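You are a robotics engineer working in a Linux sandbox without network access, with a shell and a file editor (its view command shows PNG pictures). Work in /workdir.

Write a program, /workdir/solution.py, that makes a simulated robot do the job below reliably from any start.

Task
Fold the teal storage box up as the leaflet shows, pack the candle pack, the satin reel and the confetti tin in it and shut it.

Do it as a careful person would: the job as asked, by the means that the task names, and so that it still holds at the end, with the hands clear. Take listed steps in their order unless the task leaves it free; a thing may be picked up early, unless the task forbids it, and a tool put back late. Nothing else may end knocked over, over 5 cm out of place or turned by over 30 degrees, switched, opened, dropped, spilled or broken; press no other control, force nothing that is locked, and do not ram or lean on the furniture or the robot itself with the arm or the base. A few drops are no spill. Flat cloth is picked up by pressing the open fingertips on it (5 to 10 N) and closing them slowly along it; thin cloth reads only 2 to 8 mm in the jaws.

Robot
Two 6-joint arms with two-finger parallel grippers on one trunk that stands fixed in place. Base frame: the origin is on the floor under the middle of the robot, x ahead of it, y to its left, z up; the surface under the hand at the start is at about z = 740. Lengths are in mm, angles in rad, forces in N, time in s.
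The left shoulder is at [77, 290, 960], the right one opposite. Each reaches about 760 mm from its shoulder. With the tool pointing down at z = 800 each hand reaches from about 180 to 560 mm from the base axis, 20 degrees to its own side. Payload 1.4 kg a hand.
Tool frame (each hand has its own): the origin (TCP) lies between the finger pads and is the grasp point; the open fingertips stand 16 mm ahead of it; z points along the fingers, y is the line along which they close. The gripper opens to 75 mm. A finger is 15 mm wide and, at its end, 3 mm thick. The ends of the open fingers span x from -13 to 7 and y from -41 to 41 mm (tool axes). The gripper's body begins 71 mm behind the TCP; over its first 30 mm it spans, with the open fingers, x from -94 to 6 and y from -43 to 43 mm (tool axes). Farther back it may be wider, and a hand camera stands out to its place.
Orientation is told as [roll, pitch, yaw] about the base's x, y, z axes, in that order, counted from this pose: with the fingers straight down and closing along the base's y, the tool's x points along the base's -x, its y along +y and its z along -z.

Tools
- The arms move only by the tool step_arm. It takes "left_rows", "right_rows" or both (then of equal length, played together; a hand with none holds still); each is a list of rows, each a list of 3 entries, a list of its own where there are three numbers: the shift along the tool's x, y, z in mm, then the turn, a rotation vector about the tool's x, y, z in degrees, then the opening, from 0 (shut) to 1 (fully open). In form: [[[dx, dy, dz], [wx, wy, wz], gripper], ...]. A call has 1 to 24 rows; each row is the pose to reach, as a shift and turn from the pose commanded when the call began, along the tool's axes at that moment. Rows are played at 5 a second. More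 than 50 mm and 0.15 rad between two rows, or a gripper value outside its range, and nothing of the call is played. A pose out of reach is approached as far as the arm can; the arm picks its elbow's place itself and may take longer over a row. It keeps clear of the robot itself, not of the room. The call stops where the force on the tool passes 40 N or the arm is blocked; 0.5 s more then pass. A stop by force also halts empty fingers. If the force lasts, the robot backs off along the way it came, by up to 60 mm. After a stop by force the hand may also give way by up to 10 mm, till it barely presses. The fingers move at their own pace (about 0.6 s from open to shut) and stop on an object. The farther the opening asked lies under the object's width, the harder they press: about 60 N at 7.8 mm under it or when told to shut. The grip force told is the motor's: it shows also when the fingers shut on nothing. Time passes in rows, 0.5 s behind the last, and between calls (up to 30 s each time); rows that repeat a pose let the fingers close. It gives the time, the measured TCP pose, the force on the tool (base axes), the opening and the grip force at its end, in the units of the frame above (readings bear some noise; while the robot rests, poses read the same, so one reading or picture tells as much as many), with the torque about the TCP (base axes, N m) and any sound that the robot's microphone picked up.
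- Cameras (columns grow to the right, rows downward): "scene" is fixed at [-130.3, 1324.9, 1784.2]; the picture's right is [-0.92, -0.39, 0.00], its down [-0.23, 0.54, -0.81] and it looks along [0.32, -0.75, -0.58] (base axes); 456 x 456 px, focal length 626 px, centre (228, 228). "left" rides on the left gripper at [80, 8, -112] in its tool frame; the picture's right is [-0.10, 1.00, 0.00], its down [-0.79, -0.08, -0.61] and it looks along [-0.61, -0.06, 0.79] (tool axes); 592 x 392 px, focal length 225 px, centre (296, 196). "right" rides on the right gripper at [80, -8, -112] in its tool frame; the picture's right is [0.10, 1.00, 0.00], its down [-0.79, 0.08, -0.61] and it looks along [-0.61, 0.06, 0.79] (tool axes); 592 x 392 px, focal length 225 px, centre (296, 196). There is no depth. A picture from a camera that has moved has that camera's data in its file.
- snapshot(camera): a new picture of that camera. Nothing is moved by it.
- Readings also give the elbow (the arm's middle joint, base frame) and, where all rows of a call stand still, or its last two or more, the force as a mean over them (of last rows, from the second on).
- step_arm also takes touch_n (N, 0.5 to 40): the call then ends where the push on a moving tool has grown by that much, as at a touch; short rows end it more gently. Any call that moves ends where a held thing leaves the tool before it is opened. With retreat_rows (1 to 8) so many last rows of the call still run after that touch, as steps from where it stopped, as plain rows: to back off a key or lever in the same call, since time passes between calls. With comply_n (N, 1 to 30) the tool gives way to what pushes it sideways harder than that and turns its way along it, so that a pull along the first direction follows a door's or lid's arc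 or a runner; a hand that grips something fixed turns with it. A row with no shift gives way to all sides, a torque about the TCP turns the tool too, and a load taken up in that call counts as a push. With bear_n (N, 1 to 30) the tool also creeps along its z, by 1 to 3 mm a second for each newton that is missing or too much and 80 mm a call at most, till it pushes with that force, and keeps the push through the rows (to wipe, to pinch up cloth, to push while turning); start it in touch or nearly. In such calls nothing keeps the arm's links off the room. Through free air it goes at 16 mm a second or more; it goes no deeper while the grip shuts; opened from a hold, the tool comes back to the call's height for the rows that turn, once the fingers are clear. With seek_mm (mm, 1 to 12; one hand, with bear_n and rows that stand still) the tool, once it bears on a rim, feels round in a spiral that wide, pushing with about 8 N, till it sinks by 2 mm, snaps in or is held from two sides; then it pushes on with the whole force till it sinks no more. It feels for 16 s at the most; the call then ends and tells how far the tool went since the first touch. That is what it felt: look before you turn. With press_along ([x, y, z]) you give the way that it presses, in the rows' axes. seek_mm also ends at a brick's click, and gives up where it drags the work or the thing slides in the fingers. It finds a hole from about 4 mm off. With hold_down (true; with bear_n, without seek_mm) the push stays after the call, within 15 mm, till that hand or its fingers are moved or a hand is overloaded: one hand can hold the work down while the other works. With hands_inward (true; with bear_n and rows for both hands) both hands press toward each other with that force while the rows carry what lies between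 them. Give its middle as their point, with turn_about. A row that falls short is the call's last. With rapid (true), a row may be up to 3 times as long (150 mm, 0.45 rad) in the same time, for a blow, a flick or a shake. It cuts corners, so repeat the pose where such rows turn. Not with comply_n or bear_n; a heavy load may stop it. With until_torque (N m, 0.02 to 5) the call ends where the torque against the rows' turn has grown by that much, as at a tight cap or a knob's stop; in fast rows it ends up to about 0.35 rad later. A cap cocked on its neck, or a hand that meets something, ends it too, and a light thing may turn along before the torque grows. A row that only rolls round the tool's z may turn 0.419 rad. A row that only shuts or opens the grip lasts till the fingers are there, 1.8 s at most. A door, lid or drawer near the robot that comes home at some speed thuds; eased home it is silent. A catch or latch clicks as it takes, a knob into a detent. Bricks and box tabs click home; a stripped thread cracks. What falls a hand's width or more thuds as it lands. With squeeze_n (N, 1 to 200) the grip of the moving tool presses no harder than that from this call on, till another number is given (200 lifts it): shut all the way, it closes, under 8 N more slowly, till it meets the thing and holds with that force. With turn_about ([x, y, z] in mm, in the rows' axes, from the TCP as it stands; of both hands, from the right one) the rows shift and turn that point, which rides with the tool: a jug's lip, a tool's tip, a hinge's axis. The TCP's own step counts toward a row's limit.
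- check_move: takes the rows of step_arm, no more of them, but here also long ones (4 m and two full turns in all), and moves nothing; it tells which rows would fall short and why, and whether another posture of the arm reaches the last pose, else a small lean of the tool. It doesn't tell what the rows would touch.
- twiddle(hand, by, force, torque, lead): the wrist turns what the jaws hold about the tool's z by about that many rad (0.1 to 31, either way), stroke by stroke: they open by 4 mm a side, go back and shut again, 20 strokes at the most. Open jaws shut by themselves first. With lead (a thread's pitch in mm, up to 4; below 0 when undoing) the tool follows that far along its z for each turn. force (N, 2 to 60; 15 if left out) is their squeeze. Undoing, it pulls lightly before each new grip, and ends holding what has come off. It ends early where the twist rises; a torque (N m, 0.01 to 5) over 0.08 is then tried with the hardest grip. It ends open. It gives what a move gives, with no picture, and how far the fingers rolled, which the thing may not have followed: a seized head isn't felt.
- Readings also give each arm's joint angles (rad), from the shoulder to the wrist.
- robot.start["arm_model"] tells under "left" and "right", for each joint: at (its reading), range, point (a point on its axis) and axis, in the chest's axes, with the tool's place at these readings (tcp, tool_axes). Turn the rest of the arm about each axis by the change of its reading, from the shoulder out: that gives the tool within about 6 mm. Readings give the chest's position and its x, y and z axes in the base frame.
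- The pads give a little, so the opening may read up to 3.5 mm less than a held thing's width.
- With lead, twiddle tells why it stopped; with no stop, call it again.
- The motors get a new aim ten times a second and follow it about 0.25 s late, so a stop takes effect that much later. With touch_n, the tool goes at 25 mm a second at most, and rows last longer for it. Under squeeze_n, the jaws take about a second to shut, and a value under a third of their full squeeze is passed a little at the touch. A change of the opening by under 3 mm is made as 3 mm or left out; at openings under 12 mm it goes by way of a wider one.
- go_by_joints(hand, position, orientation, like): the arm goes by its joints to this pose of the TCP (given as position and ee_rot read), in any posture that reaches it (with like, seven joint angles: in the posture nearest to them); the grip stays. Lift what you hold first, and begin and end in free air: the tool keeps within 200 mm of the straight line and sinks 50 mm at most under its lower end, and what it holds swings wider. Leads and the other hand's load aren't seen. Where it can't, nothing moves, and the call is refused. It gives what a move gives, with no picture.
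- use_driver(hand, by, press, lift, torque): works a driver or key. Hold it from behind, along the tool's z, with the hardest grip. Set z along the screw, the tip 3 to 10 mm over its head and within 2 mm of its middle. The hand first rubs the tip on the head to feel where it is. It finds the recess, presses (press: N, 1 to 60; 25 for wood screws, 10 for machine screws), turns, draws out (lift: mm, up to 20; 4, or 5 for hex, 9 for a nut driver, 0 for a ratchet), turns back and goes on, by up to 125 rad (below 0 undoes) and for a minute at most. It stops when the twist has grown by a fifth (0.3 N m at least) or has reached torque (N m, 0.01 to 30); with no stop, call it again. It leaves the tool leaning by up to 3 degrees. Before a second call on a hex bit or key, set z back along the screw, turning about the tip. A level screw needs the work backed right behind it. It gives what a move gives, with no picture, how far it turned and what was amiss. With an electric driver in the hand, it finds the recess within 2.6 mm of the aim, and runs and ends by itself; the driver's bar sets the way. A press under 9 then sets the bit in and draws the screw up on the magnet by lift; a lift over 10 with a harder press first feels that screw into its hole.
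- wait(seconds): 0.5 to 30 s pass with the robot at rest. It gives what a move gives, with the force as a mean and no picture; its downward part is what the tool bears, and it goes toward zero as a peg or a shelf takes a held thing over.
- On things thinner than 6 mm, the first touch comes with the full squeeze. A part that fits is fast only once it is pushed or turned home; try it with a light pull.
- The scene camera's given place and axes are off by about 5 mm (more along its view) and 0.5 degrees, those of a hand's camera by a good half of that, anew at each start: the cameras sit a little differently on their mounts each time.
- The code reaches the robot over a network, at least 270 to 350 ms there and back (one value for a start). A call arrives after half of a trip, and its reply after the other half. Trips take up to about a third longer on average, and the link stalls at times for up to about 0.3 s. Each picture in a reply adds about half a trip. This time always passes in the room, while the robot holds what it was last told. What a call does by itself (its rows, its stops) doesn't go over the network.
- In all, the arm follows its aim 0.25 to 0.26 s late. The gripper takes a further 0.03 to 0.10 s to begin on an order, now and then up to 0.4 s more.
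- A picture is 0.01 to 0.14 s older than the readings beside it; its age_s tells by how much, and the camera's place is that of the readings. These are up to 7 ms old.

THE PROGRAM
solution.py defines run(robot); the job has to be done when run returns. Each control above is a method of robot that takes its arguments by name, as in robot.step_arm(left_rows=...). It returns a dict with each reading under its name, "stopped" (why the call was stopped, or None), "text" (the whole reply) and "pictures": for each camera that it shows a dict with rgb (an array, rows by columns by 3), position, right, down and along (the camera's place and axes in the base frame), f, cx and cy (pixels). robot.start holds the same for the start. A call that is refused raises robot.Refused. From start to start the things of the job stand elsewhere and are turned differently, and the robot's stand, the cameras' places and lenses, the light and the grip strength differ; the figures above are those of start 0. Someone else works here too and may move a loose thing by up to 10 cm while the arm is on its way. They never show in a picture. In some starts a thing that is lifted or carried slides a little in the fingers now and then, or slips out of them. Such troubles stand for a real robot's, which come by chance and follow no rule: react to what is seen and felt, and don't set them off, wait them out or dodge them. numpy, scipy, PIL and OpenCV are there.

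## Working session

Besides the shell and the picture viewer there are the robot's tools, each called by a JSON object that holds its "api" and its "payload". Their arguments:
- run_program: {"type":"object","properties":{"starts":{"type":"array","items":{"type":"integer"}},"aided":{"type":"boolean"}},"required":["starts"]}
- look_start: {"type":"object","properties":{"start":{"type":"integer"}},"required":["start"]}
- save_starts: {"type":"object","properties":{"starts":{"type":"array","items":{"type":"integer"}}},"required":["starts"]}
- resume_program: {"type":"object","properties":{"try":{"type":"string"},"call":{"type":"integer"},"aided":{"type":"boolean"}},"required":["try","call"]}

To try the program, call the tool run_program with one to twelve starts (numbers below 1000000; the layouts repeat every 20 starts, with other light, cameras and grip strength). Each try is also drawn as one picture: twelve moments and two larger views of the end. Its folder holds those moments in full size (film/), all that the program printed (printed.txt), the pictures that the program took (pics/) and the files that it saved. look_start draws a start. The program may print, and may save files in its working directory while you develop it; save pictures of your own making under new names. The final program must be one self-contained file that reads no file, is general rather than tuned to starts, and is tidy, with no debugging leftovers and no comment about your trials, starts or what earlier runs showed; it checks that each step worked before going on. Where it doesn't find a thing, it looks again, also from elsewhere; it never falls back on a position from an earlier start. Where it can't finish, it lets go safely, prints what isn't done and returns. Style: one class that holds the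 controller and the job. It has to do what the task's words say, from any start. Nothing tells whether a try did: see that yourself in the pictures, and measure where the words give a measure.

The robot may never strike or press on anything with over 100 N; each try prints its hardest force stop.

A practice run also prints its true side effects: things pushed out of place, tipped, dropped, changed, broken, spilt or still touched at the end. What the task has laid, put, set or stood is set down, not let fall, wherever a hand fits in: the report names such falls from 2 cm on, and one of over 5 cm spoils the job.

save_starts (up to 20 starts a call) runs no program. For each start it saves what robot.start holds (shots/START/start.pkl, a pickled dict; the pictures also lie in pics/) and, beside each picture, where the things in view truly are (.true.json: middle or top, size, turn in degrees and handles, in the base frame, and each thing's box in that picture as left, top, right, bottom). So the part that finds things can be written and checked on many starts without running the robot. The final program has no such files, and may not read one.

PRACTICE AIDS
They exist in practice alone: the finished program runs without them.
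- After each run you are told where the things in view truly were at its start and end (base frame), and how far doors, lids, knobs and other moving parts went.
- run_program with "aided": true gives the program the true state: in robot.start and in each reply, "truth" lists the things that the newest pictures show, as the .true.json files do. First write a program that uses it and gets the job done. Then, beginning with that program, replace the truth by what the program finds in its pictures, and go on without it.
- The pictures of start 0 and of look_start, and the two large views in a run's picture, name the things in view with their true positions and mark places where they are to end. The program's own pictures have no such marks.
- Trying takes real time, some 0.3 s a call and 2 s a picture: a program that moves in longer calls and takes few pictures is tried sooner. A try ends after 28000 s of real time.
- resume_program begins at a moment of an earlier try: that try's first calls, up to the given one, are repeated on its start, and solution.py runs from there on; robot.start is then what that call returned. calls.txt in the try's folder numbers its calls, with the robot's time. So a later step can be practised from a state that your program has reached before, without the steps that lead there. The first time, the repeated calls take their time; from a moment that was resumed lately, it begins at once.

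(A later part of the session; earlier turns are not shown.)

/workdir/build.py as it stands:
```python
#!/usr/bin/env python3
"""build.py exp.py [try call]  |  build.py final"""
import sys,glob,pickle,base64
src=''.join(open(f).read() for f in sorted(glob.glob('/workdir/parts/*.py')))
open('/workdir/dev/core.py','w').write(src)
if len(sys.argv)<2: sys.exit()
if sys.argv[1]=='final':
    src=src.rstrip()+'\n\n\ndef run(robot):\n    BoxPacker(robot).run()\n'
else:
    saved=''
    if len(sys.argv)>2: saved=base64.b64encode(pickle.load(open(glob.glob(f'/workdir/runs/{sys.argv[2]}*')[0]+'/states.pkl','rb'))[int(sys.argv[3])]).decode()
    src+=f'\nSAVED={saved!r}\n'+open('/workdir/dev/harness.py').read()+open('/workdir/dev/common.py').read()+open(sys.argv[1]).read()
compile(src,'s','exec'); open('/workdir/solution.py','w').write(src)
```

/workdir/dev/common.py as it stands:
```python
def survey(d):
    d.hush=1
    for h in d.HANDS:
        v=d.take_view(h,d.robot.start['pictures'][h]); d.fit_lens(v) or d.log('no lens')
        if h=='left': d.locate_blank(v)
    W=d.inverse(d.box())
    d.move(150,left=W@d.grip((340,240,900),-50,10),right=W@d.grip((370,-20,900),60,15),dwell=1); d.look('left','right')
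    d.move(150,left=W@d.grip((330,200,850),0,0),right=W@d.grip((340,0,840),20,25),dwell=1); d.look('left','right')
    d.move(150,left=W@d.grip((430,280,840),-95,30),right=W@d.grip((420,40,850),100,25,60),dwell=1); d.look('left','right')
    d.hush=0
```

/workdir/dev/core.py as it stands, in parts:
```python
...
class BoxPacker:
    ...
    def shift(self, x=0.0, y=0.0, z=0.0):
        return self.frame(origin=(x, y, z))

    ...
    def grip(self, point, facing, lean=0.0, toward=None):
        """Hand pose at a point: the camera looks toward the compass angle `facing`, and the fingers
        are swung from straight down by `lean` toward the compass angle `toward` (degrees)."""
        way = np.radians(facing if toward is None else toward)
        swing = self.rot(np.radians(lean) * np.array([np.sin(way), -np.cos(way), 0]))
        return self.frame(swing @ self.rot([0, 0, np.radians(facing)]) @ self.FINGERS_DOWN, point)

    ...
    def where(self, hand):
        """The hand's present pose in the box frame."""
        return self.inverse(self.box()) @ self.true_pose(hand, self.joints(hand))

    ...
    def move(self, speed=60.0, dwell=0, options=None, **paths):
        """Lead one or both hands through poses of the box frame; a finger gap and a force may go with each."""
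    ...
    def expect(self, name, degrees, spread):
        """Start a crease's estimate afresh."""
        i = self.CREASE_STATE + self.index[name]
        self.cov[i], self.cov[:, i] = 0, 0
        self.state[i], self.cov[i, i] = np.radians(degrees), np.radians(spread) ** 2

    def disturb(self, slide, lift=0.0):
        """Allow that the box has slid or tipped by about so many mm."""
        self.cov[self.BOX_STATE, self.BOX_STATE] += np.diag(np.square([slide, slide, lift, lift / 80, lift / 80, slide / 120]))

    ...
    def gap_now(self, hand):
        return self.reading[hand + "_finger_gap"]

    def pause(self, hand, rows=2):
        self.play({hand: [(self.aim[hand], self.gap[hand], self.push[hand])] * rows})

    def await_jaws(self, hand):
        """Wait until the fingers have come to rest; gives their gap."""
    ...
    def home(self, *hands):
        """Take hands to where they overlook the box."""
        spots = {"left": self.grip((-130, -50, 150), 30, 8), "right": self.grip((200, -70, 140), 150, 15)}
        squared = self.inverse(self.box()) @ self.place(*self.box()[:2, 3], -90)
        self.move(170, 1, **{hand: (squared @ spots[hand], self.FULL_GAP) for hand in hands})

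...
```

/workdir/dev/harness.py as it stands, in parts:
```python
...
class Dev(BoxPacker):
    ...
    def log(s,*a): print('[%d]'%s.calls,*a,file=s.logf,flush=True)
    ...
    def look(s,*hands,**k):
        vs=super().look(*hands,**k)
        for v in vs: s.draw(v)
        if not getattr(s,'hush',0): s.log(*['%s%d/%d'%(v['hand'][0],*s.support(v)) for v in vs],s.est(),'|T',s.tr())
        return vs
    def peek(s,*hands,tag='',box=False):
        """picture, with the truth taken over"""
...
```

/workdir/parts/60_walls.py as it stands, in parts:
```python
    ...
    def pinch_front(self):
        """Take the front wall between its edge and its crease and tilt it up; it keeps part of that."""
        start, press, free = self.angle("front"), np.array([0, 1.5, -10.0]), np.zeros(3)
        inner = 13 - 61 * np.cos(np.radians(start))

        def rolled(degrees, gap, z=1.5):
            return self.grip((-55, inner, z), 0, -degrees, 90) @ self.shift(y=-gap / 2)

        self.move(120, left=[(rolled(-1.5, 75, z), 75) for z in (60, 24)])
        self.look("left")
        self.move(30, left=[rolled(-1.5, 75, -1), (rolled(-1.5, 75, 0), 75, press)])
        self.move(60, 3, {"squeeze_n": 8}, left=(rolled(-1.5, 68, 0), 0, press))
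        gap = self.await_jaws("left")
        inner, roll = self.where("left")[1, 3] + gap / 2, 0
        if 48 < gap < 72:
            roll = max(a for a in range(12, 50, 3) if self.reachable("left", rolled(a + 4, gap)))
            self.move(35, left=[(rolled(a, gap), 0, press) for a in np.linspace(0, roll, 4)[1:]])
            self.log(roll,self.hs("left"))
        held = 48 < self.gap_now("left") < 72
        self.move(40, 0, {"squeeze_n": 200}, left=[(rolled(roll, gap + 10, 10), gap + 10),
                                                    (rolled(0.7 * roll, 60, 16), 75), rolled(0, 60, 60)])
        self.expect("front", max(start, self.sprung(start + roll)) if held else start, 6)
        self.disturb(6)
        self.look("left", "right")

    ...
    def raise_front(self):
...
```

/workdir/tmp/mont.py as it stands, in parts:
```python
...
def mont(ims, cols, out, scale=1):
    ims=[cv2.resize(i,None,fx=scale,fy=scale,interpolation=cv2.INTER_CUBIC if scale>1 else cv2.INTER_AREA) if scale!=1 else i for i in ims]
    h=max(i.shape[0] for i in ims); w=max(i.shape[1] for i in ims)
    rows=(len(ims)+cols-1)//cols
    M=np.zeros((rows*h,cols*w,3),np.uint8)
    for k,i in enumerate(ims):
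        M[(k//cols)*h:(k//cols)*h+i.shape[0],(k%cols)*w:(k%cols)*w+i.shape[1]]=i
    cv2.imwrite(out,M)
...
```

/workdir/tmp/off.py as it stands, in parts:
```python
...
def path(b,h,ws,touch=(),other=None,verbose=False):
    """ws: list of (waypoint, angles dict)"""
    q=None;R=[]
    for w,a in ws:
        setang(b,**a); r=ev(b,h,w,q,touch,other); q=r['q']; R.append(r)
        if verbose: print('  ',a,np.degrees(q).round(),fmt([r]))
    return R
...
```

{"api": "run_program", "payload": {"starts": [0,4,11], "aided": true}}

```text
start 0: the program ran to its end; ended at 51 s after 30 calls; force stops 0; side effects: none; picture: runs/030_start0/film.png
truly, at the start (base frame, mm): teal storage box middle [388.0, 138.0, 741.0], turned -102.0 degrees; candle pack middle [543.0, -152.0, 753.0], turned -80.0 degrees; teal storage box inside top [392.0, 137.0, 743.0], turned -102.0 degrees; satin reel middle [448.0, -162.0, 754.0], turned -93.0 degrees; confetti tin middle [369.0, -172.0, 754.0], turned -73.0 degrees; parts tray middle [463.0, -161.0, 745.0], turned -83.0 degrees; teal storage box front wall middle [303.0, 156.0, 741.0], turned to 0.0 degrees (shut 90.0, open 0.0); teal storage box right inner wall middle [347.0, -49.0, 741.0], turned to 0.0 degrees (shut 90.0, open 0.0); teal storage box right front ear middle [280.0, 44.0, 741.0], turned to -0.0 degrees (shut 90.0, open 0.0); teal storage box right wall top middle [354.0, -17.0, 741.0], turned to 0.0 degrees (shut 90.0, open 0.0); teal storage box right outer wall middle [361.0, 16.0, 741.0], turned to -0.0 degrees (shut 90.0, open 0.0); teal storage box left front ear middle [329.0, 268.0, 741.0], turned to -0.0 degrees (shut 90.0, open 0.0); teal storage box right back ear middle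 [447.0, 7.0, 741.0], turned to 0.0 degrees (shut 90.0, open 0.0); teal storage box back wall middle [473.0, 119.0, 741.0], turned to -0.0 degrees (shut 90.0, open 0.0); teal storage box left outer wall middle [414.0, 259.0, 741.0], turned to -0.0 degrees (shut 90.0, open 0.0); teal storage box left wall top middle [421.0, 292.0, 741.0], turned to 0.0 degrees (shut 90.0, open 0.0)
truly, at the end (base frame, mm): teal storage box middle [386.0, 137.0, 742.0], turned -102.0 degrees; candle pack middle [543.0, -152.0, 753.0], turned -80.0 degrees; teal storage box inside top [390.0, 136.0, 743.0], turned -102.0 degrees; satin reel middle [448.0, -162.0, 754.0], turned -93.0 degrees; confetti tin middle [369.0, -172.0, 754.0], turned -73.0 degrees; teal storage box front wall middle [301.0, 154.0, 742.0], turned to 1.2 degrees (shut 90.0, open 0.0); teal storage box left front ear middle [326.0, 267.0, 742.0], turned to 0.0 degrees (shut 90.0, open 0.0); teal storage box left outer wall middle [412.0, 258.0, 742.0], turned to 0.0 degrees (shut 90.0, open 0.0); teal storage box left wall top middle [419.0, 291.0, 742.0], turned to 0.0 degrees (shut 90.0, open 0.0); teal storage box right inner wall middle [347.0, -50.0, 742.0], turned to -0.0 degrees (shut 90.0, open 0.0); teal storage box right wall top middle [354.0, -18.0, 742.0], turned to -0.0 degrees (shut 90.0, open 0.0); teal storage box left inner wall middle [425.0, 324.0, 742.0], turned to 0.0 degrees (shut 90.0, open 0.0); teal storage box right outer wall middle [361.0, 15.0, 742.0], turned to 0.0 degrees (shut 90.0, open 0.0); teal storage box right front ear middle [279.0, 42.0, 742.0], turned to -0.0 degrees (shut 90.0, open 0.0); teal storage box back wall middle [472.0, 119.0, 741.0], turned to -0.0 degrees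 (shut 90.0, open 0.0); teal storage box left back ear middle [494.0, 232.0, 742.0], turned to 0.1 degrees (shut 90.0, open 0.0)
truly, parts that move: teal storage box front wall turns from 90 (shut) to 0 (open) degrees: 0 at the start, 0 to 1.2 on the way, 1.2 at the end; teal storage box right inner wall turns from 90 (shut) to 0 (open) degrees: 0 at the start, 0 to 0 on the way, -0 at the end; teal storage box right front ear turns from 90 (shut) to 0 (open) degrees: -0 at the start, -0 to -0 on the way, -0 at the end; teal storage box right wall top turns from 90 (shut) to 0 (open) degrees: 0 at the start, 0 to 0 on the way, -0 at the end; teal storage box right outer wall turns from 90 (shut) to 0 (open) degrees: -0 at the start, -0 to 0.1 on the way, 0 at the end; teal storage box left front ear turns from 90 (shut) to 0 (open) degrees: -0 at the start, -0 to -0 on the way, 0 at the end; teal storage box right back ear turns from 90 (shut) to 0 (open) degrees: 0 at the start, 0 to 0 on the way, 0 at the end; teal storage box back wall turns from 90 (shut) to 0 (open) degrees: -0 at the start, -0 to -0 on the way, -0 at the end

start 4: the program ran to its end; ended at 69 s after 30 calls; force stops 0; side effects: none; picture: runs/030_start4/film.png
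truly, at the start (base frame, mm): teal storage box middle [423.0, 131.0, 741.0], turned -117.0 degrees; candle pack middle [539.0, -184.0, 753.0], turned -81.0 degrees; teal storage box inside top [427.0, 129.0, 743.0], turned -117.0 degrees; satin reel middle [445.0, -193.0, 754.0], turned -94.0 degrees; confetti tin middle [365.0, -201.0, 754.0], turned -74.0 degrees; teal storage box right inner wall middle [335.0, -39.0, 741.0], turned to 0.0 degrees (shut 90.0, open 0.0); teal storage box right front ear middle [294.0, 68.0, 741.0], turned to -0.0 degrees (shut 90.0, open 0.0); teal storage box right wall top middle [351.0, -10.0, 741.0], turned to 0.0 degrees (shut 90.0, open 0.0); teal storage box front wall middle [346.0, 170.0, 741.0], turned to 0.0 degrees (shut 90.0, open 0.0); teal storage box right outer wall middle [366.0, 20.0, 741.0], turned to -0.0 degrees (shut 90.0, open 0.0); parts tray middle [460.0, -192.0, 745.0], turned -84.0 degrees; teal storage box right back ear middle [447.0, -11.0, 741.0], turned to 0.0 degrees (shut 90.0, open 0.0); teal storage box right lid wing middle [529.0, -42.0, 741.0], turned to 0.0 degrees (shut 90.0, open 0.0); teal storage box left front ear middle [400.0, 272.0, 741.0], turned to -0.0 degrees (shut 90.0, open 0.0); teal storage box back wall middle [501.0, 90.0, 741.0], turned to -0.0 degrees (shut 90.0, open 0.0); teal storage box left outer wall middle [480.0, 241.0, 741.0], turned to -0.0 degrees (shut 90.0, open 0.0)
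truly, at the end (base frame, mm): teal storage box middle [422.0, 131.0, 742.0], turned -117.0 degrees; candle pack middle [539.0, -184.0, 753.0], turned -81.0 degrees; teal storage box inside top [425.0, 130.0, 743.0], turned -117.0 degrees; satin reel middle [445.0, -193.0, 754.0], turned -94.0 degrees; teal storage box front wall middle [345.0, 171.0, 743.0], turned to 3.5 degrees (shut 90.0, open 0.0); teal storage box left front ear middle [398.0, 273.0, 743.0], turned to 0.0 degrees (shut 90.0, open 0.0); teal storage box left outer wall middle [478.0, 242.0, 742.0], turned to 0.0 degrees (shut 90.0, open 0.0); teal storage box left wall top middle [494.0, 272.0, 742.0], turned to -0.0 degrees (shut 90.0, open 0.0); teal storage box right inner wall middle [335.0, -39.0, 742.0], turned to -0.0 degrees (shut 90.0, open 0.0); teal storage box right wall top middle [350.0, -9.0, 742.0], turned to -0.0 degrees (shut 90.0, open 0.0); teal storage box left inner wall middle [509.0, 301.0, 742.0], turned to -0.0 degrees (shut 90.0, open 0.0); teal storage box right outer wall middle [365.0, 21.0, 742.0], turned to 0.0 degrees (shut 90.0, open 0.0); teal storage box right front ear middle [293.0, 68.0, 743.0], turned to -0.0 degrees (shut 90.0, open 0.0); teal storage box right back ear middle [446.0, -10.0, 742.0], turned to 0.0 degrees (shut 90.0, open 0.0); teal storage box back wall middle [499.0, 92.0, 742.0], turned to -0.0 degrees (shut 90.0, open 0.0); teal storage box left back ear middle [550.0, 194.0, 742.0], turned to 0.0 degrees (shut 90.0, open 0.0)
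truly, parts that move: teal storage box right inner wall turns from 90 (shut) to 0 (open) degrees: 0 at the start, 0 to 0 on the way, -0 at the end; teal storage box right front ear turns from 90 (shut) to 0 (open) degrees: -0 at the start, -0 to -0 on the way, -0 at the end; teal storage box right wall top turns from 90 (shut) to 0 (open) degrees: 0 at the start, 0 to 0 on the way, -0 at the end; teal storage box front wall turns from 90 (shut) to 0 (open) degrees: 0 at the start, 0 to 3.5 on the way, 3.5 at the end; teal storage box right outer wall turns from 90 (shut) to 0 (open) degrees: -0 at the start, -0 to -0 on the way, 0 at the end; teal storage box right back ear turns from 90 (shut) to 0 (open) degrees: 0 at the start, 0 to 0 on the way, 0 at the end; teal storage box right lid wing turns from 90 (shut) to 0 (open) degrees: 0 at the start, 0 to 0 on the way, 0 at the end; teal storage box left front ear turns from 90 (shut) to 0 (open) degrees: -0 at the start, -0 to -0 on the way, 0 at the end

start 11: the program ran to its end; ended at 52 s after 30 calls; force stops 0; side effects: none; picture: runs/030_start11/film.png
truly, at the start (base frame, mm): teal storage box middle [378.0, 137.0, 741.0], turned -60.0 degrees; candle pack middle [542.0, -170.0, 753.0], turned -91.0 degrees; teal storage box inside top [381.0, 139.0, 743.0], turned -60.0 degrees; satin reel middle [447.0, -164.0, 754.0], turned -104.0 degrees; confetti tin middle [367.0, -159.0, 754.0], turned -84.0 degrees; teal storage box front wall middle [303.0, 93.0, 741.0], turned to 0.0 degrees (shut 90.0, open 0.0); parts tray middle [462.0, -165.0, 745.0], turned -94.0 degrees; teal storage box right front ear middle [362.0, -6.0, 741.0], turned to -0.0 degrees (shut 90.0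, open 0.0); teal storage box left front ear middle [246.0, 193.0, 741.0], turned to -0.0 degrees (shut 90.0, open 0.0); teal storage box right outer wall middle [440.0, 29.0, 741.0], turned to -0.0 degrees (shut 90.0, open 0.0); teal storage box left outer wall middle [316.0, 244.0, 741.0], turned to -0.0 degrees (shut 90.0, open 0.0); teal storage box back wall middle [453.0, 180.0, 741.0], turned to -0.0 degrees (shut 90.0, open 0.0); teal storage box right wall top middle [457.0, 0.0, 741.0], turned to 0.0 degrees (shut 90.0, open 0.0); teal storage box right inner wall middle [474.0, -29.0, 741.0], turned to 0.0 degrees (shut 90.0, open 0.0); teal storage box left wall top middle [299.0, 273.0, 741.0], turned to 0.0 degrees (shut 90.0, open 0.0); teal storage box right back ear middle [510.0, 80.0, 741.0], turned to 0.0 degrees (shut 90.0, open 0.0)
truly, at the end (base frame, mm): teal storage box middle [385.0, 138.0, 742.0], turned -60.0 degrees; candle pack middle [542.0, -170.0, 753.0], turned -91.0 degrees; teal storage box inside top [389.0, 140.0, 743.0], turned -60.0 degrees; satin reel middle [447.0, -164.0, 754.0], turned -104.0 degrees; confetti tin middle [367.0, -159.0, 754.0], turned -84.0 degrees; teal storage box front wall middle [313.0, 96.0, 755.0], turned to 26.7 degrees (shut 90.0, open 0.0); teal storage box left front ear middle [256.0, 196.0, 755.0], turned to 0.0 degrees (shut 90.0, open 0.0); teal storage box left outer wall middle [323.0, 245.0, 742.0], turned to 0.1 degrees (shut 90.0, open 0.0); teal storage box left wall top middle [306.0, 275.0, 742.0], turned to -0.0 degrees (shut 90.0, open 0.0); teal storage box right front ear middle [371.0, -3.0, 755.0], turned to 0.0 degrees (shut 90.0, open 0.0); teal storage box left inner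 wall middle [290.0, 303.0, 742.0], turned to -0.0 degrees (shut 90.0, open 0.0); teal storage box left back ear middle [402.0, 280.0, 742.0], turned to 0.0 degrees (shut 90.0, open 0.0); teal storage box back wall middle [461.0, 182.0, 742.0], turned to -0.0 degrees (shut 90.0, open 0.0); teal storage box right outer wall middle [447.0, 31.0, 742.0], turned to 0.0 degrees (shut 90.0, open 0.0); teal storage box right wall top middle [464.0, 1.0, 742.0], turned to -0.0 degrees (shut 90.0, open 0.0); teal storage box right inner wall middle [481.0, -27.0, 742.0], turned to -0.0 degrees (shut 90.0, open 0.0)
truly, parts that move: teal storage box front wall turns from 90 (shut) to 0 (open) degrees: 0 at the start, 0 to 58.2 on the way, 26.7 at the end; teal storage box right front ear turns from 90 (shut) to 0 (open) degrees: -0 at the start, -0 to -0 on the way, 0 at the end; teal storage box left front ear turns from 90 (shut) to 0 (open) degrees: -0 at the start, -0 to -0 on the way, 0 at the end; teal storage box right outer wall turns from 90 (shut) to 0 (open) degrees: -0 at the start, -0 to 0.2 on the way, 0 at the end; teal storage box left outer wall turns from 90 (shut) to 0 (open) degrees: -0 at the start, -0 to 0.2 on the way, 0.1 at the end; teal storage box back wall turns from 90 (shut) to 0 (open) degrees: -0 at the start, -0 to -0 on the way, -0 at the end; teal storage box right wall top turns from 90 (shut) to 0 (open) degrees: 0 at the start, 0 to 0 on the way, -0 at the end; teal storage box right inner wall turns from 90 (shut) to 0 (open) degrees: 0 at the start, 0 to 0 on the way, -0 at the end
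```

```bash
cd /workdir && for d in runs/030*; do echo $d; cat $d/log.txt; done
```

```text
runs/030_start0
[12] l329/391 r319/437 box 391,141,741 y-102  |T box 388,138,741 y-102 t0
[14] l162/173 box 391,141,741 y-102  |T box 388,138,741 y-102 t0
[17] jaws l [-54.8 -84.   -0.8] off[ 0.2 -2.   0.1] F[ 1 -6 12] g66.7
[18] 36 l [-54.7 -70.3  13.8] off[ 0.3  7.3 -7.3] F[-2 -5 10] g41.8
[21] l201/221 r317/410 box 390,140,741 y-102 F=2 |T box 387,137,741 y-102 t0
[23] l164/173 box 390,140,741 y-102 F=2 |T box 387,137,741 y-102 t0
[26] jaws l [-55.7 -83.7  -1. ] off[-0.7 -1.8 -0.1] F[ 1 -5 12] g66.2
[27] 39 l [-53.8 -67.8  11.4] off[  1.2   8.5 -11. ] F[-2 -7  8] g28.2
[30] l202/221 r310/408 box 389,140,741 y-101 F=3 |T box 386,137,742 y-102 t0 F=1
[30] end 49.4 cpu 3
runs/030_start11
[12] l340/437 r208/288 box 382,139,741 y-60  |T box 378,137,741 y-60 t0
[14] l161/172 box 381,139,741 y-60  |T box 378,137,741 y-60 t0
[17] jaws l [-56.6 -83.2  -0.2] off[-1.6 -1.2  0.7] F[-1 -6 12] g67.7
[18] 48 l [-55.4 -64.9  18.3] off[-0.4  7.1 -8.3] F[-1 -3  8] g38.9
[21] l191/223 r180/272 box 383,139,741 y-60 F=9 |T box 380,136,742 y-60 t0 F=9
[23] l157/168 box 383,139,741 y-60 F=9 |T box 380,136,742 y-60 t0 F=9
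[26] jaws l [-56.5 -81.6  -0.3] off[-1.5 -0.3  0.6] F[-1 -5 13] g67.2
[27] 48 l [-56.1 -67.6  24.5] off[-1.1  2.8 -2. ] F[-4 -8 12] g56.4
[30] l174/210 r144/240 box 389,141,741 y-60 F=27 |T box 385,138,742 y-60 t0 F=26
[30] end 50.5 cpu 3
runs/030_start4
[12] l253/353 r365/475 box 418,131,741 y-117  |T box 423,131,741 y-117 t0
[14] l155/165 box 418,131,741 y-117  |T box 423,131,741 y-117 t0
[17] jaws l [-53.4 -83.3  -0.8] off[ 1.6 -1.3  0.1] F[ 0 -5 13] g67.3
[18] 36 l [-52.9 -70.3  13.7] off[ 2.1  6.5 -7.6] F[ 1 -5  9] g40.6
[21] l197/221 r340/474 box 417,132,741 y-117 F=2 |T box 422,131,742 y-117 t0
[23] l151/166 box 417,132,741 y-117 F=2 |T box 422,131,742 y-117 t0
[26] jaws l [-53.2 -83.2  -0.8] off[ 1.8 -1.3  0.1] F[ 0 -5 13] g67.2
[27] 36 l [-53.2 -71.3  15.4] off[ 1.8  5.5 -5.8] F[-1 -8 11] g46.9
[30] l199/225 r347/473 box 417,132,741 y-117 F=6 |T box 422,131,742 y-117 t0 F=3
[30] end 68.0 cpu 3
```

```bash
cd /workdir && cat > dev/e1.py <<'E'
def experiment(d):
    A=np.array
    def F():
        d.robot.snapshot(camera='left'); return [t['now'] for t in d.truth if t['name'].endswith('front wall')][0]
    for sq,fy,fz,r0 in ((8,1.5,10,-1.5),(14,1.5,10,-1.5),(14,0,20,-1.5),(8,4,10,-1.5)):
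        inner=-48; press=A([0,fy,-fz])
        def rolled(a,gap,z=1.5): return d.grip((-55, inner, z), 0, -a, 90) @ d.shift(y=-gap / 2)
        d.move(30, left=[rolled(r0, 75, -1), (rolled(r0, 75, 0), 75, press)])
        d.move(60, 3, {"squeeze_n": sq}, left=(rolled(r0, 68, 0), 0, press))
        gap = d.await_jaws("left"); inner= d.where("left")[1, 3] + gap / 2
        if gap>40:
            d.peek('left')
            d.move(100,left=(rolled(11,gap,0),0,press)); o=[(F(),d.gap_now('left'))]; d.peek('left')
            for i in range(4): d.pause('left',2); o.append((F(),d.gap_now('left')))
            d.log(sq,fy,fz,o)
        d.move(60,0,{"squeeze_n": 200},left=[(rolled(11,gap,8),gap+10),(rolled(0,60,24),75)]); d.disturb(5); d.expect('front',0,3); d.look('left')
E
./build.py dev/e1.py 030_start0 14
```

```text
(no output)
```

{"api": "resume_program", "payload": {"try": "030_start0", "call": 14, "aided": true}}

```text
start 0: the program ran to its end; ended at 97 s after 68 calls; force stops 0; side effects: none; picture: runs/031_start0/film.png
truly, at the start (base frame, mm): teal storage box middle [388.0, 138.0, 741.0], turned -102.0 degrees; candle pack middle [543.0, -152.0, 753.0], turned -80.0 degrees; teal storage box inside top [392.0, 137.0, 743.0], turned -102.0 degrees; satin reel middle [448.0, -162.0, 754.0], turned -93.0 degrees; confetti tin middle [369.0, -172.0, 754.0], turned -73.0 degrees; parts tray middle [463.0, -161.0, 745.0], turned -83.0 degrees; teal storage box front wall middle [303.0, 156.0, 741.0], turned to 0.0 degrees (shut 90.0, open 0.0); teal storage box right inner wall middle [347.0, -49.0, 741.0], turned to 0.0 degrees (shut 90.0, open 0.0); teal storage box right front ear middle [280.0, 44.0, 741.0], turned to -0.0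 degrees (shut 90.0, open 0.0); teal storage box right wall top middle [354.0, -17.0, 741.0], turned to 0.0 degrees (shut 90.0, open 0.0); teal storage box right outer wall middle [361.0, 16.0, 741.0], turned to -0.0 degrees (shut 90.0, open 0.0); teal storage box left front ear middle [329.0, 268.0, 741.0], turned to -0.0 degrees (shut 90.0, open 0.0); teal storage box right back ear middle [447.0, 7.0, 741.0], turned to 0.0 degrees (shut 90.0, open 0.0); teal storage box back wall middle [473.0, 119.0, 741.0], turned to -0.0 degrees (shut 90.0, open 0.0); teal storage box left outer wall middle [414.0, 259.0, 741.0], turned to -0.0 degrees (shut 90.0, open 0.0); teal storage box left wall top middle [421.0, 292.0, 741.0], turned to 0.0 degrees (shut 90.0, open 0.0)
truly, at the end (base frame, mm): teal storage box middle [405.0, 130.0, 741.0], turned -104.0 degrees; candle pack middle [543.0, -152.0, 753.0], turned -80.0 degrees; teal storage box inside top [408.0, 129.0, 743.0], turned -104.0 degrees; satin reel middle [448.0, -162.0, 754.0], turned -93.0 degrees; confetti tin middle [369.0, -172.0, 754.0], turned -73.0 degrees; teal storage box front wall middle [320.0, 150.0, 742.0], turned to 1.0 degrees (shut 90.0, open 0.0); teal storage box left front ear middle [348.0, 262.0, 742.0], turned to 0.1 degrees (shut 90.0, open 0.0); teal storage box left outer wall middle [434.0, 251.0, 742.0], turned to 0.0 degrees (shut 90.0, open 0.0); teal storage box left wall top middle [441.0, 283.0, 742.0], turned to 0.0 degrees (shut 90.0, open 0.0); teal storage box right inner wall middle [360.0, -56.0, 742.0], turned to -0.0 degrees (shut 90.0, open 0.0); teal storage box right wall top middle [368.0, -24.0, 742.0], turned to -0.0 degrees (shut 90.0, open 0.0); teal storage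 box left inner wall middle [449.0, 316.0, 742.0], turned to 0.0 degrees (shut 90.0, open 0.0); teal storage box right front ear middle [294.0, 38.0, 742.0], turned to 0.3 degrees (shut 90.0, open 0.0); teal storage box right outer wall middle [376.0, 9.0, 742.0], turned to 0.1 degrees (shut 90.0, open 0.0); teal storage box left back ear middle [515.0, 222.0, 742.0], turned to 0.0 degrees (shut 90.0, open 0.0); teal storage box back wall middle [489.0, 110.0, 741.0], turned to -0.0 degrees (shut 90.0, open 0.0)
truly, parts that move: teal storage box front wall turns from 90 (shut) to 0 (open) degrees: 0 at the start, 0 to 13.7 on the way, 1 at the end; teal storage box right inner wall turns from 90 (shut) to 0 (open) degrees: 0 at the start, 0 to 0 on the way, -0 at the end; teal storage box right front ear turns from 90 (shut) to 0 (open) degrees: -0 at the start, -0 to 0.3 on the way, 0.3 at the end; teal storage box right wall top turns from 90 (shut) to 0 (open) degrees: 0 at the start, -0.1 to 0 on the way, -0 at the end; teal storage box right outer wall turns from 90 (shut) to 0 (open) degrees: -0 at the start, -0 to 0.1 on the way, 0.1 at the end; teal storage box left front ear turns from 90 (shut) to 0 (open) degrees: -0 at the start, -0 to 0.1 on the way, 0.1 at the end; teal storage box right back ear turns from 90 (shut) to 0 (open) degrees: 0 at the start, 0 to 0 on the way, 0 at the end; teal storage box back wall turns from 90 (shut) to 0 (open) degrees: -0 at the start, -0 to -0 on the way, -0 at the end
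```

```bash
cd /workdir && ./L 0
```

```text
/workdir/runs/031_start0
[17] jaws l [-55.1 -84.2  -0.8] off[-0.1 -2.2  0.1] F[ 1 -6 12] g66.4
[18]  box 388,138,741 y-102 t0 | l [-55.1 -84.2  -0.8] off[-0.1 -2.2  0.1] F[ 1 -6 12] g66.4
[21]  box 386,137,741 y-102 t0 | l [-54.4 -80.    5.3] off[ 0.6  3.7 -1.1] F[ 1 -2  9] g52.6
[29] 8 1.5 10 [(0.0, 52.6), (0.1, 7.7), (0.1, 0.0), (0.1, 0.0), (0.1, 0.0)]
[31] l161/177 box 390,140,741 y-102 F=1 |T box 386,138,742 y-102 t0
[34] jaws l [-56.1 -84.1  -1.5] off[-1.1 -2.1 -0.6] F[ 0 -6 13] g66.7
[35]  box 386,137,741 y-102 t0 | l [-56.1 -84.1  -1.5] off[-1.1 -2.1 -0.6] F[ 0 -6 13] g66.7
[38]  box 383,136,742 y-102 t0 | l [-54.4 -75.7   3.6] off[ 0.6  7.8 -2.8] F[ 0 -6  9] g41.4
[46] 14 1.5 10 [(0.1, 41.4), (0.1, 0.0), (0.1, 0.0), (0.1, 0.0), (0.1, 0.0)]
[48] l162/173 box 390,140,741 y-102 F=1 |T box 386,137,742 y-103 t0
[51] jaws l [-55.7 -86.   -2.5] off[-0.7 -4.  -1.6] F[ 1 -5 22] g67.1
[52]  box 385,137,741 y-103 t0 | l [-55.7 -86.   -2.5] off[-0.7 -4.  -1.6] F[ 1 -5 22] g67.1
[55]  box 385,137,741 y-103 t0 F=13 | l [-55.9 -84.6   4.7] off[-0.9  0.7 -1.7] F[ 2 -6 21] g66.4
[63] 14 0 20 [(13.7, 66.4), (13.7, 66.4), (13.7, 66.4), (13.7, 66.4), (13.7, 66.4)]
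[65] l162/176 box 390,140,741 y-102  |T box 386,137,741 y-103 t0
[68] jaws l [-55.4 -80.4  -1.7] off[-0.4  1.6 -0.8] F[ 0 -7 10] g66.9
[69]  box 389,136,742 y-103 t0 | l [-55.4 -80.4  -1.7] off[-0.4  1.6 -0.8] F[ 0 -7 10] g66.9
[72]  box 404,129,741 y-103 t0 F=1 | l [-52.4 -61.6   3.4] off[ 2.6 18.2 -3. ] F[-1 -4  2] g55.7
[80] 8 4 10 [(1.0, 55.7), (1.0, 21.1), (1.0, 0.2), (1.0, 0.2), (1.0, 0.0)]
[82] l163/175 box 408,132,741 y-103  |T box 405,130,741 y-104 t0 F=1
[82] end 96.4 cpu 2
```

```bash
cd /workdir && python3 - <<'E'
import cv2,sys,pickle,numpy as np
sys.path.insert(0,'tmp'); from mont import mont
V={v['call']:v for v in pickle.load(open('runs/031_start0/views.pkl','rb'))}
ims=[]
for c in (18,35,52,55):
    i=cv2.rotate(V[c]['pic']['rgb'][...,::-1],cv2.ROTATE_180)[190:245,230:380]; i=(255*(i/255.)**.6).astype('u1')
    i=cv2.resize(i,None,fx=5,fy=5,interpolation=cv2.INTER_CUBIC); cv2.putText(i,str(c),(5,30),0,1,(0,255,255),2); ims.append(i)
mont(ims,2,'tmp/a.png',1)
E
```

```text
(no output)
```

View /workdir/tmp/a.png

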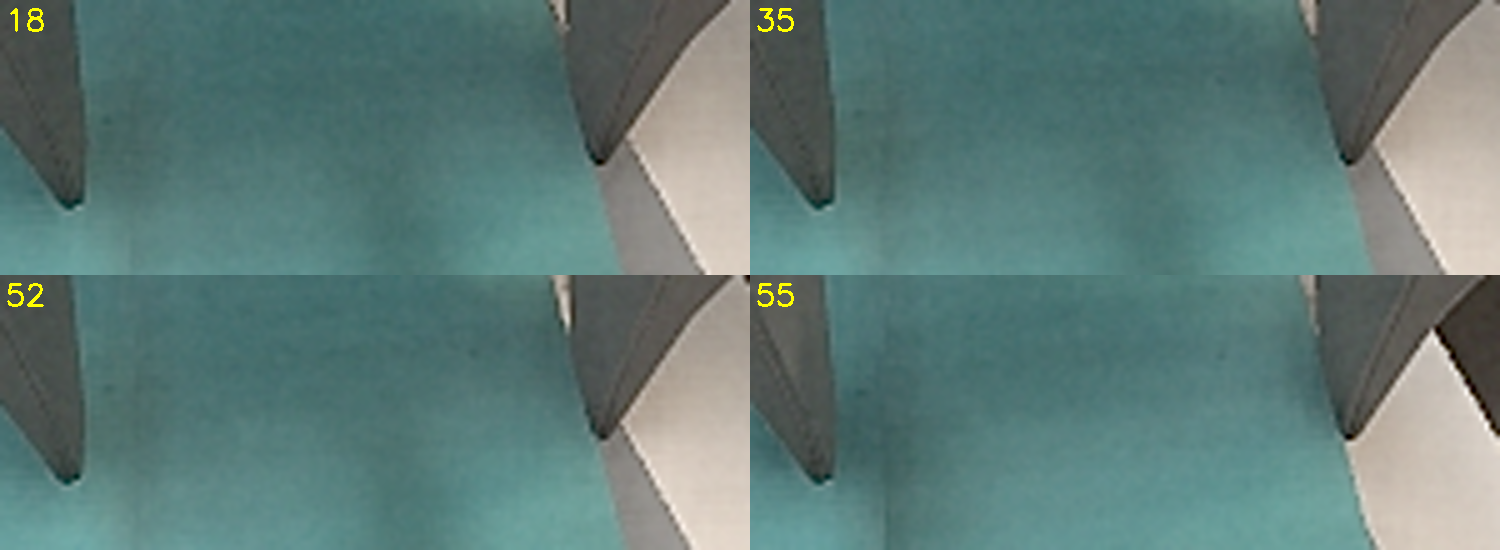

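```bash
cd /workdir && sed -i 's/np.array(\[0, 1.5, -10.0\]), np.zeros(3)/np.array([0, 0, -20.0])/; s/start, press, free = /start, press = /; s/{"squeeze_n": 8}/{"squeeze_n": 14}/; s/rolled(-1.5/rolled(-2.5/g' parts/60_walls.py && ./build.py dev/e1.py && cat > dev/e1.py <<'E'
def experiment(d):
    survey(d)
    d.home('left','right'); d.look('left','right')
    d.raise_front()
E
./build.py dev/e1.py
```

```text
(no output)
```

{"api": "run_program", "payload": {"starts": [0,5], "aided": true}}

```text
start 0: the program ran to its end; ended at 42 s after 25 calls; force stops 1, the hardest at 40 N; side effects: none; picture: runs/032_start0/film.png
truly, at the start (base frame, mm): teal storage box middle [388.0, 138.0, 741.0], turned -102.0 degrees; candle pack middle [543.0, -152.0, 753.0], turned -80.0 degrees; teal storage box inside top [392.0, 137.0, 743.0], turned -102.0 degrees; satin reel middle [448.0, -162.0, 754.0], turned -93.0 degrees; confetti tin middle [369.0, -172.0, 754.0], turned -73.0 degrees; parts tray middle [463.0, -161.0, 745.0], turned -83.0 degrees; teal storage box front wall middle [303.0, 156.0, 741.0], turned to 0.0 degrees (shut 90.0, open 0.0); teal storage box right inner wall middle [347.0, -49.0, 741.0], turned to 0.0 degrees (shut 90.0, open 0.0); teal storage box right front ear middle [280.0, 44.0, 741.0], turned to -0.0 degrees (shut 90.0, open 0.0); teal storage box right wall top middle [354.0, -17.0, 741.0], turned to 0.0 degrees (shut 90.0, open 0.0); teal storage box right outer wall middle [361.0, 16.0, 741.0], turned to -0.0 degrees (shut 90.0, open 0.0); teal storage box left front ear middle [329.0, 268.0, 741.0], turned to -0.0 degrees (shut 90.0, open 0.0); teal storage box right back ear middle [447.0, 7.0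, 741.0], turned to 0.0 degrees (shut 90.0, open 0.0); teal storage box back wall middle [473.0, 119.0, 741.0], turned to -0.0 degrees (shut 90.0, open 0.0); teal storage box left outer wall middle [414.0, 259.0, 741.0], turned to -0.0 degrees (shut 90.0, open 0.0); teal storage box left wall top middle [421.0, 292.0, 741.0], turned to 0.0 degrees (shut 90.0, open 0.0)
truly, at the end (base frame, mm): teal storage box middle [386.0, 138.0, 742.0], turned -102.0 degrees; candle pack middle [543.0, -152.0, 753.0], turned -80.0 degrees; teal storage box inside top [390.0, 137.0, 743.0], turned -102.0 degrees; satin reel middle [448.0, -162.0, 754.0], turned -93.0 degrees; confetti tin middle [369.0, -172.0, 754.0], turned -73.0 degrees; teal storage box front wall middle [302.0, 156.0, 749.0], turned to 14.0 degrees (shut 90.0, open 0.0); teal storage box left front ear middle [327.0, 268.0, 749.0], turned to 0.0 degrees (shut 90.0, open 0.0); teal storage box left outer wall middle [412.0, 259.0, 742.0], turned to 0.2 degrees (shut 90.0, open 0.0); teal storage box left wall top middle [419.0, 292.0, 742.0], turned to -0.0 degrees (shut 90.0, open 0.0); teal storage box right inner wall middle [346.0, -49.0, 742.0], turned to -0.0 degrees (shut 90.0, open 0.0); teal storage box left inner wall middle [426.0, 325.0, 742.0], turned to -0.0 degrees (shut 90.0, open 0.0); teal storage box right wall top middle [353.0, -16.0, 742.0], turned to -0.0 degrees (shut 90.0, open 0.0); teal storage box right front ear middle [279.0, 44.0, 749.0], turned to -0.0 degrees (shut 90.0, open 0.0); teal storage box right outer wall middle [360.0, 17.0, 742.0], turned to 0.1 degrees (shut 90.0, open 0.0); teal storage box back wall middle [471.0, 120.0, 741.0], turned to 0.0 degrees (shut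 90.0, open 0.0); teal storage box left back ear middle [494.0, 232.0, 742.0], turned to 0.1 degrees (shut 90.0, open 0.0)
truly, parts that move: teal storage box front wall turns from 90 (shut) to 0 (open) degrees: 0 at the start, 0 to 14 on the way, 14 at the end; teal storage box right inner wall turns from 90 (shut) to 0 (open) degrees: 0 at the start, 0 to 0 on the way, -0 at the end; teal storage box right front ear turns from 90 (shut) to 0 (open) degrees: -0 at the start, -0 to -0 on the way, -0 at the end; teal storage box right wall top turns from 90 (shut) to 0 (open) degrees: 0 at the start, 0 to 0 on the way, -0 at the end; teal storage box right outer wall turns from 90 (shut) to 0 (open) degrees: -0 at the start, -0 to 0.2 on the way, 0.1 at the end; teal storage box left front ear turns from 90 (shut) to 0 (open) degrees: -0 at the start, -0 to -0 on the way, 0 at the end; teal storage box right back ear turns from 90 (shut) to 0 (open) degrees: 0 at the start, 0 to 0 on the way, 0 at the end; teal storage box back wall turns from 90 (shut) to 0 (open) degrees: -0 at the start, -0.1 to -0 on the way, 0 at the end

start 5: the program ran to its end; ended at 100 s after 47 calls; force stops 0; side effects: box front is still touched; picture: runs/032_start5/film.png
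truly, at the start (base frame, mm): teal storage box middle [395.0, 164.0, 741.0], turned -108.0 degrees; candle pack middle [535.0, -164.0, 753.0], turned -86.0 degrees; teal storage box inside top [399.0, 162.0, 743.0], turned -108.0 degrees; satin reel middle [440.0, -166.0, 754.0], turned -99.0 degrees; confetti tin middle [360.0, -169.0, 754.0], turned -79.0 degrees; teal storage box front wall middle [313.0, 191.0, 741.0], turned to 0.0 degrees (shut 90.0, open 0.0); teal storage box left front ear middle [350.0, 300.0, 741.0], turned to -0.0 degrees (shut 90.0, open 0.0); teal storage box right front ear middle [278.0, 82.0, 741.0], turned to -0.0 degrees (shut 90.0, open 0.0); teal storage box left outer wall middle [434.0, 281.0, 741.0], turned to -0.0 degrees (shut 90.0, open 0.0); teal storage box right outer wall middle [356.0, 46.0, 741.0], turned to -0.0 degrees (shut 90.0, open 0.0); teal storage box back wall middle [478.0, 136.0, 741.0], turned to -0.0 degrees (shut 90.0, open 0.0); teal storage box left wall top middle [445.0, 314.0, 741.0], turned to 0.0 degrees (shut 90.0, open 0.0); teal storage box right wall top middle [346.0, 14.0, 741.0], turned to 0.0 degrees (shut 90.0, open 0.0); teal storage box left back ear middle [513.0, 246.0, 741.0], turned to 0.0 degrees (shut 90.0, open 0.0); teal storage box right back ear middle [440.0, 28.0, 741.0], turned to 0.0 degrees (shut 90.0, open 0.0); teal storage box left inner wall middle [456.0, 345.0, 741.0], turned to 0.0 degrees (shut 90.0, open 0.0)
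truly, at the end (base frame, mm): teal storage box middle [385.0, 151.0, 742.0], turned -86.0 degrees; candle pack middle [535.0, -164.0, 753.0], turned -86.0 degrees; teal storage box inside top [389.0, 151.0, 744.0], turned -86.0 degrees; satin reel middle [440.0, -166.0, 754.0], turned -99.0 degrees; confetti tin middle [360.0, -169.0, 754.0], turned -79.0 degrees; teal storage box front wall middle [315.0, 146.0, 770.0], turned to 64.3 degrees (shut 90.0, open 0.0); teal storage box left front ear middle [309.0, 261.0, 769.0], turned to 0.0 degrees (shut 90.0, open 0.0); teal storage box left outer wall middle [377.0, 274.0, 742.0], turned to 0.2 degrees (shut 90.0, open 0.0); teal storage box right front ear middle [323.0, 32.0, 768.0], turned to -0.0 degrees (shut 90.0, open 0.0); teal storage box left wall top middle [375.0, 308.0, 743.0], turned to -0.1 degrees (shut 90.0, open 0.0); teal storage box right inner wall middle [397.0, -40.0, 742.0], turned to -0.0 degrees (shut 90.0, open 0.0); teal storage box right wall top middle [395.0, -7.0, 742.0], turned to -0.1 degrees (shut 90.0, open 0.0); teal storage box left inner wall middle [373.0, 341.0, 743.0], turned to -0.0 degrees (shut 90.0, open 0.0); teal storage box right outer wall middle [393.0, 27.0, 742.0], turned to 0.2 degrees (shut 90.0, open 0.0); teal storage box back wall middle [472.0, 156.0, 742.0], turned to 0.3 degrees (shut 90.0, open 0.0); teal storage box left back ear middle [463.0, 271.0, 742.0], turned to 0.2 degrees (shut 90.0, open 0.0)
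truly, parts that move: teal storage box front wall turns from 90 (shut) to 0 (open) degrees: 0 at the start, 0 to 115 on the way, 64.3 at the end; teal storage box left front ear turns from 90 (shut) to 0 (open) degrees: -0 at the start, -0 to -0 on the way, 0 at the end; teal storage box right front ear turns from 90 (shut) to 0 (open) degrees: -0 at the start, -0 to -0 on the way, -0 at the end; teal storage box left outer wall turns from 90 (shut) to 0 (open) degrees: -0 at the start, -0 to 0.9 on the way, 0.2 at the end; teal storage box right outer wall turns from 90 (shut) to 0 (open) degrees: -0 at the start, -0 to 0.2 on the way, 0.2 at the end; teal storage box back wall turns from 90 (shut) to 0 (open) degrees: -0 at the start, -0.1 to 2.3 on the way, 0.3 at the end; teal storage box left wall top turns from 90 (shut) to 0 (open) degrees: 0 at the start, -0.1 to 0 on the way, -0.1 at the end; teal storage box right wall top turns from 90 (shut) to 0 (open) degrees: 0 at the start, -0.1 to 0 on the way, -0.1 at the end
```

```bash
cd /workdir && cat > L <<'E'
#!/bin/bash
n=$(basename $(ls -d /workdir/runs/${1}* | tail -1) | cut -d_ -f1); for d in /workdir/runs/${n}_*; do echo $d; cat $d/log.txt; done
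E
./L 0
```

```text
/workdir/runs/032_start0
[12] l328/385 r318/437 box 392,141,741 y-102  |T box 388,138,741 y-102 t0
[14] l167/174 box 391,141,741 y-102  |T box 388,138,741 y-102 t0
[17] jaws l [-55.5 -88.3  -2.1] off[-0.5 -6.3 -0.6] F[ 1 -5 23] g65.1
[18] 39 l [-55.3 -76.8  16. ] off[-0.3  4.3 -6. ] F[-2 -6 21] g49.7
[21] l190/212 r301/409 box 390,140,741 y-102 F=13 |T box 387,137,742 y-102 t0 F=13
[23] l161/169 box 390,140,741 y-101 F=13 |T box 387,137,742 y-102 t0 F=13
[25] !! stopped in row 4 (left hand): the force on the tool passed its limit at 40 N (the readings are from after the stop); the commanded pose is now the measured one ['stops so far: 1, the hardest at 40 N', 'stopped in row 4 (left hand): the force on the tool passed its limit at 40 N (the readings are from after the stop); the commanded pose is now the measured one']
[25] d.raise_front() / self.pinch_front() / self.move(60, 3, {"squeeze_n": 14}, left=(rolled(-2.5, 68, 0), 0, press)) / self.play({h: t + t[-1:] * dwell for h, t in tracks.items()}, **(options or {})) / s.keep(); return super().play(*a,**k) / self.step(rows, options) / r=super().step(*a,**k); s.keep(); return r / raise RuntimeError(f"a move fell short: {self.reading['stopped'] or 'out of reach'}") / RuntimeError: a move fell short: stopped in row 4 (left hand): the force on the tool passed its limit at 40 N (the readings are from after the stop); 
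[25] end 41.4 cpu 3
/workdir/runs/032_start5
[12] l266/357 r288/443 box 403,165,741 y-109  |T box 395,164,741 y-108 t0
[14] l152/175 box 403,165,741 y-109  |T box 395,164,741 y-108 t0
[17] jaws l [-54.1 -87.2  -0.8] off[ 0.9 -5.2  0.7] F[-2 -5 24] g66.3
[18] 33 l [-54.3 -80.5  14.4] off[ 0.7  1.3 -5.1] F[ 0 -2 19] g48.4
[21] l163/210 r265/421 box 402,164,741 y-108 F=11 |T box 395,163,742 y-108 t0 F=11
[23] l144/169 box 402,164,741 y-108 F=11 |T box 395,163,742 y-108 t0 F=11
[26] jaws l [-54.  -86.5  -1.2] off[ 1.  -5.7  0.3] F[ 0 -6 25] g65.1
[27] 33 l [-53.7 -82.2  17.1] off[ 1.3 -0.9 -2.2] F[-1 -6 22] g56.6
[30] l147/206 r257/423 box 403,163,741 y-108 F=19 |T box 396,163,742 y-108 t0 F=19
[35] jaws l [-45.1 -77.6  42.3] off[-0.1 17.9 11.3] F[ 0  0 -1] g3.1
[37] l164/229 r244/420 box 415,162,741 y-108 F=53 |T box 407,161,744 y-108 t2 B=2 F=48
[41] l134/183 r262/378 box 393,152,741 y-86 F=88 |T box 384,151,745 y-86 t3 B=2 F=86
[44] l97/109 r266/357 box 398,150,741 y-86 F=114 |T box 391,149,743 y-86 t1 B=1 F=115
[47] l163/216 r224/331 box 392,151,741 y-87 F=64 |T box 385,151,742 y-86 t0 F=64
[47] end 98.5 cpu 4
```

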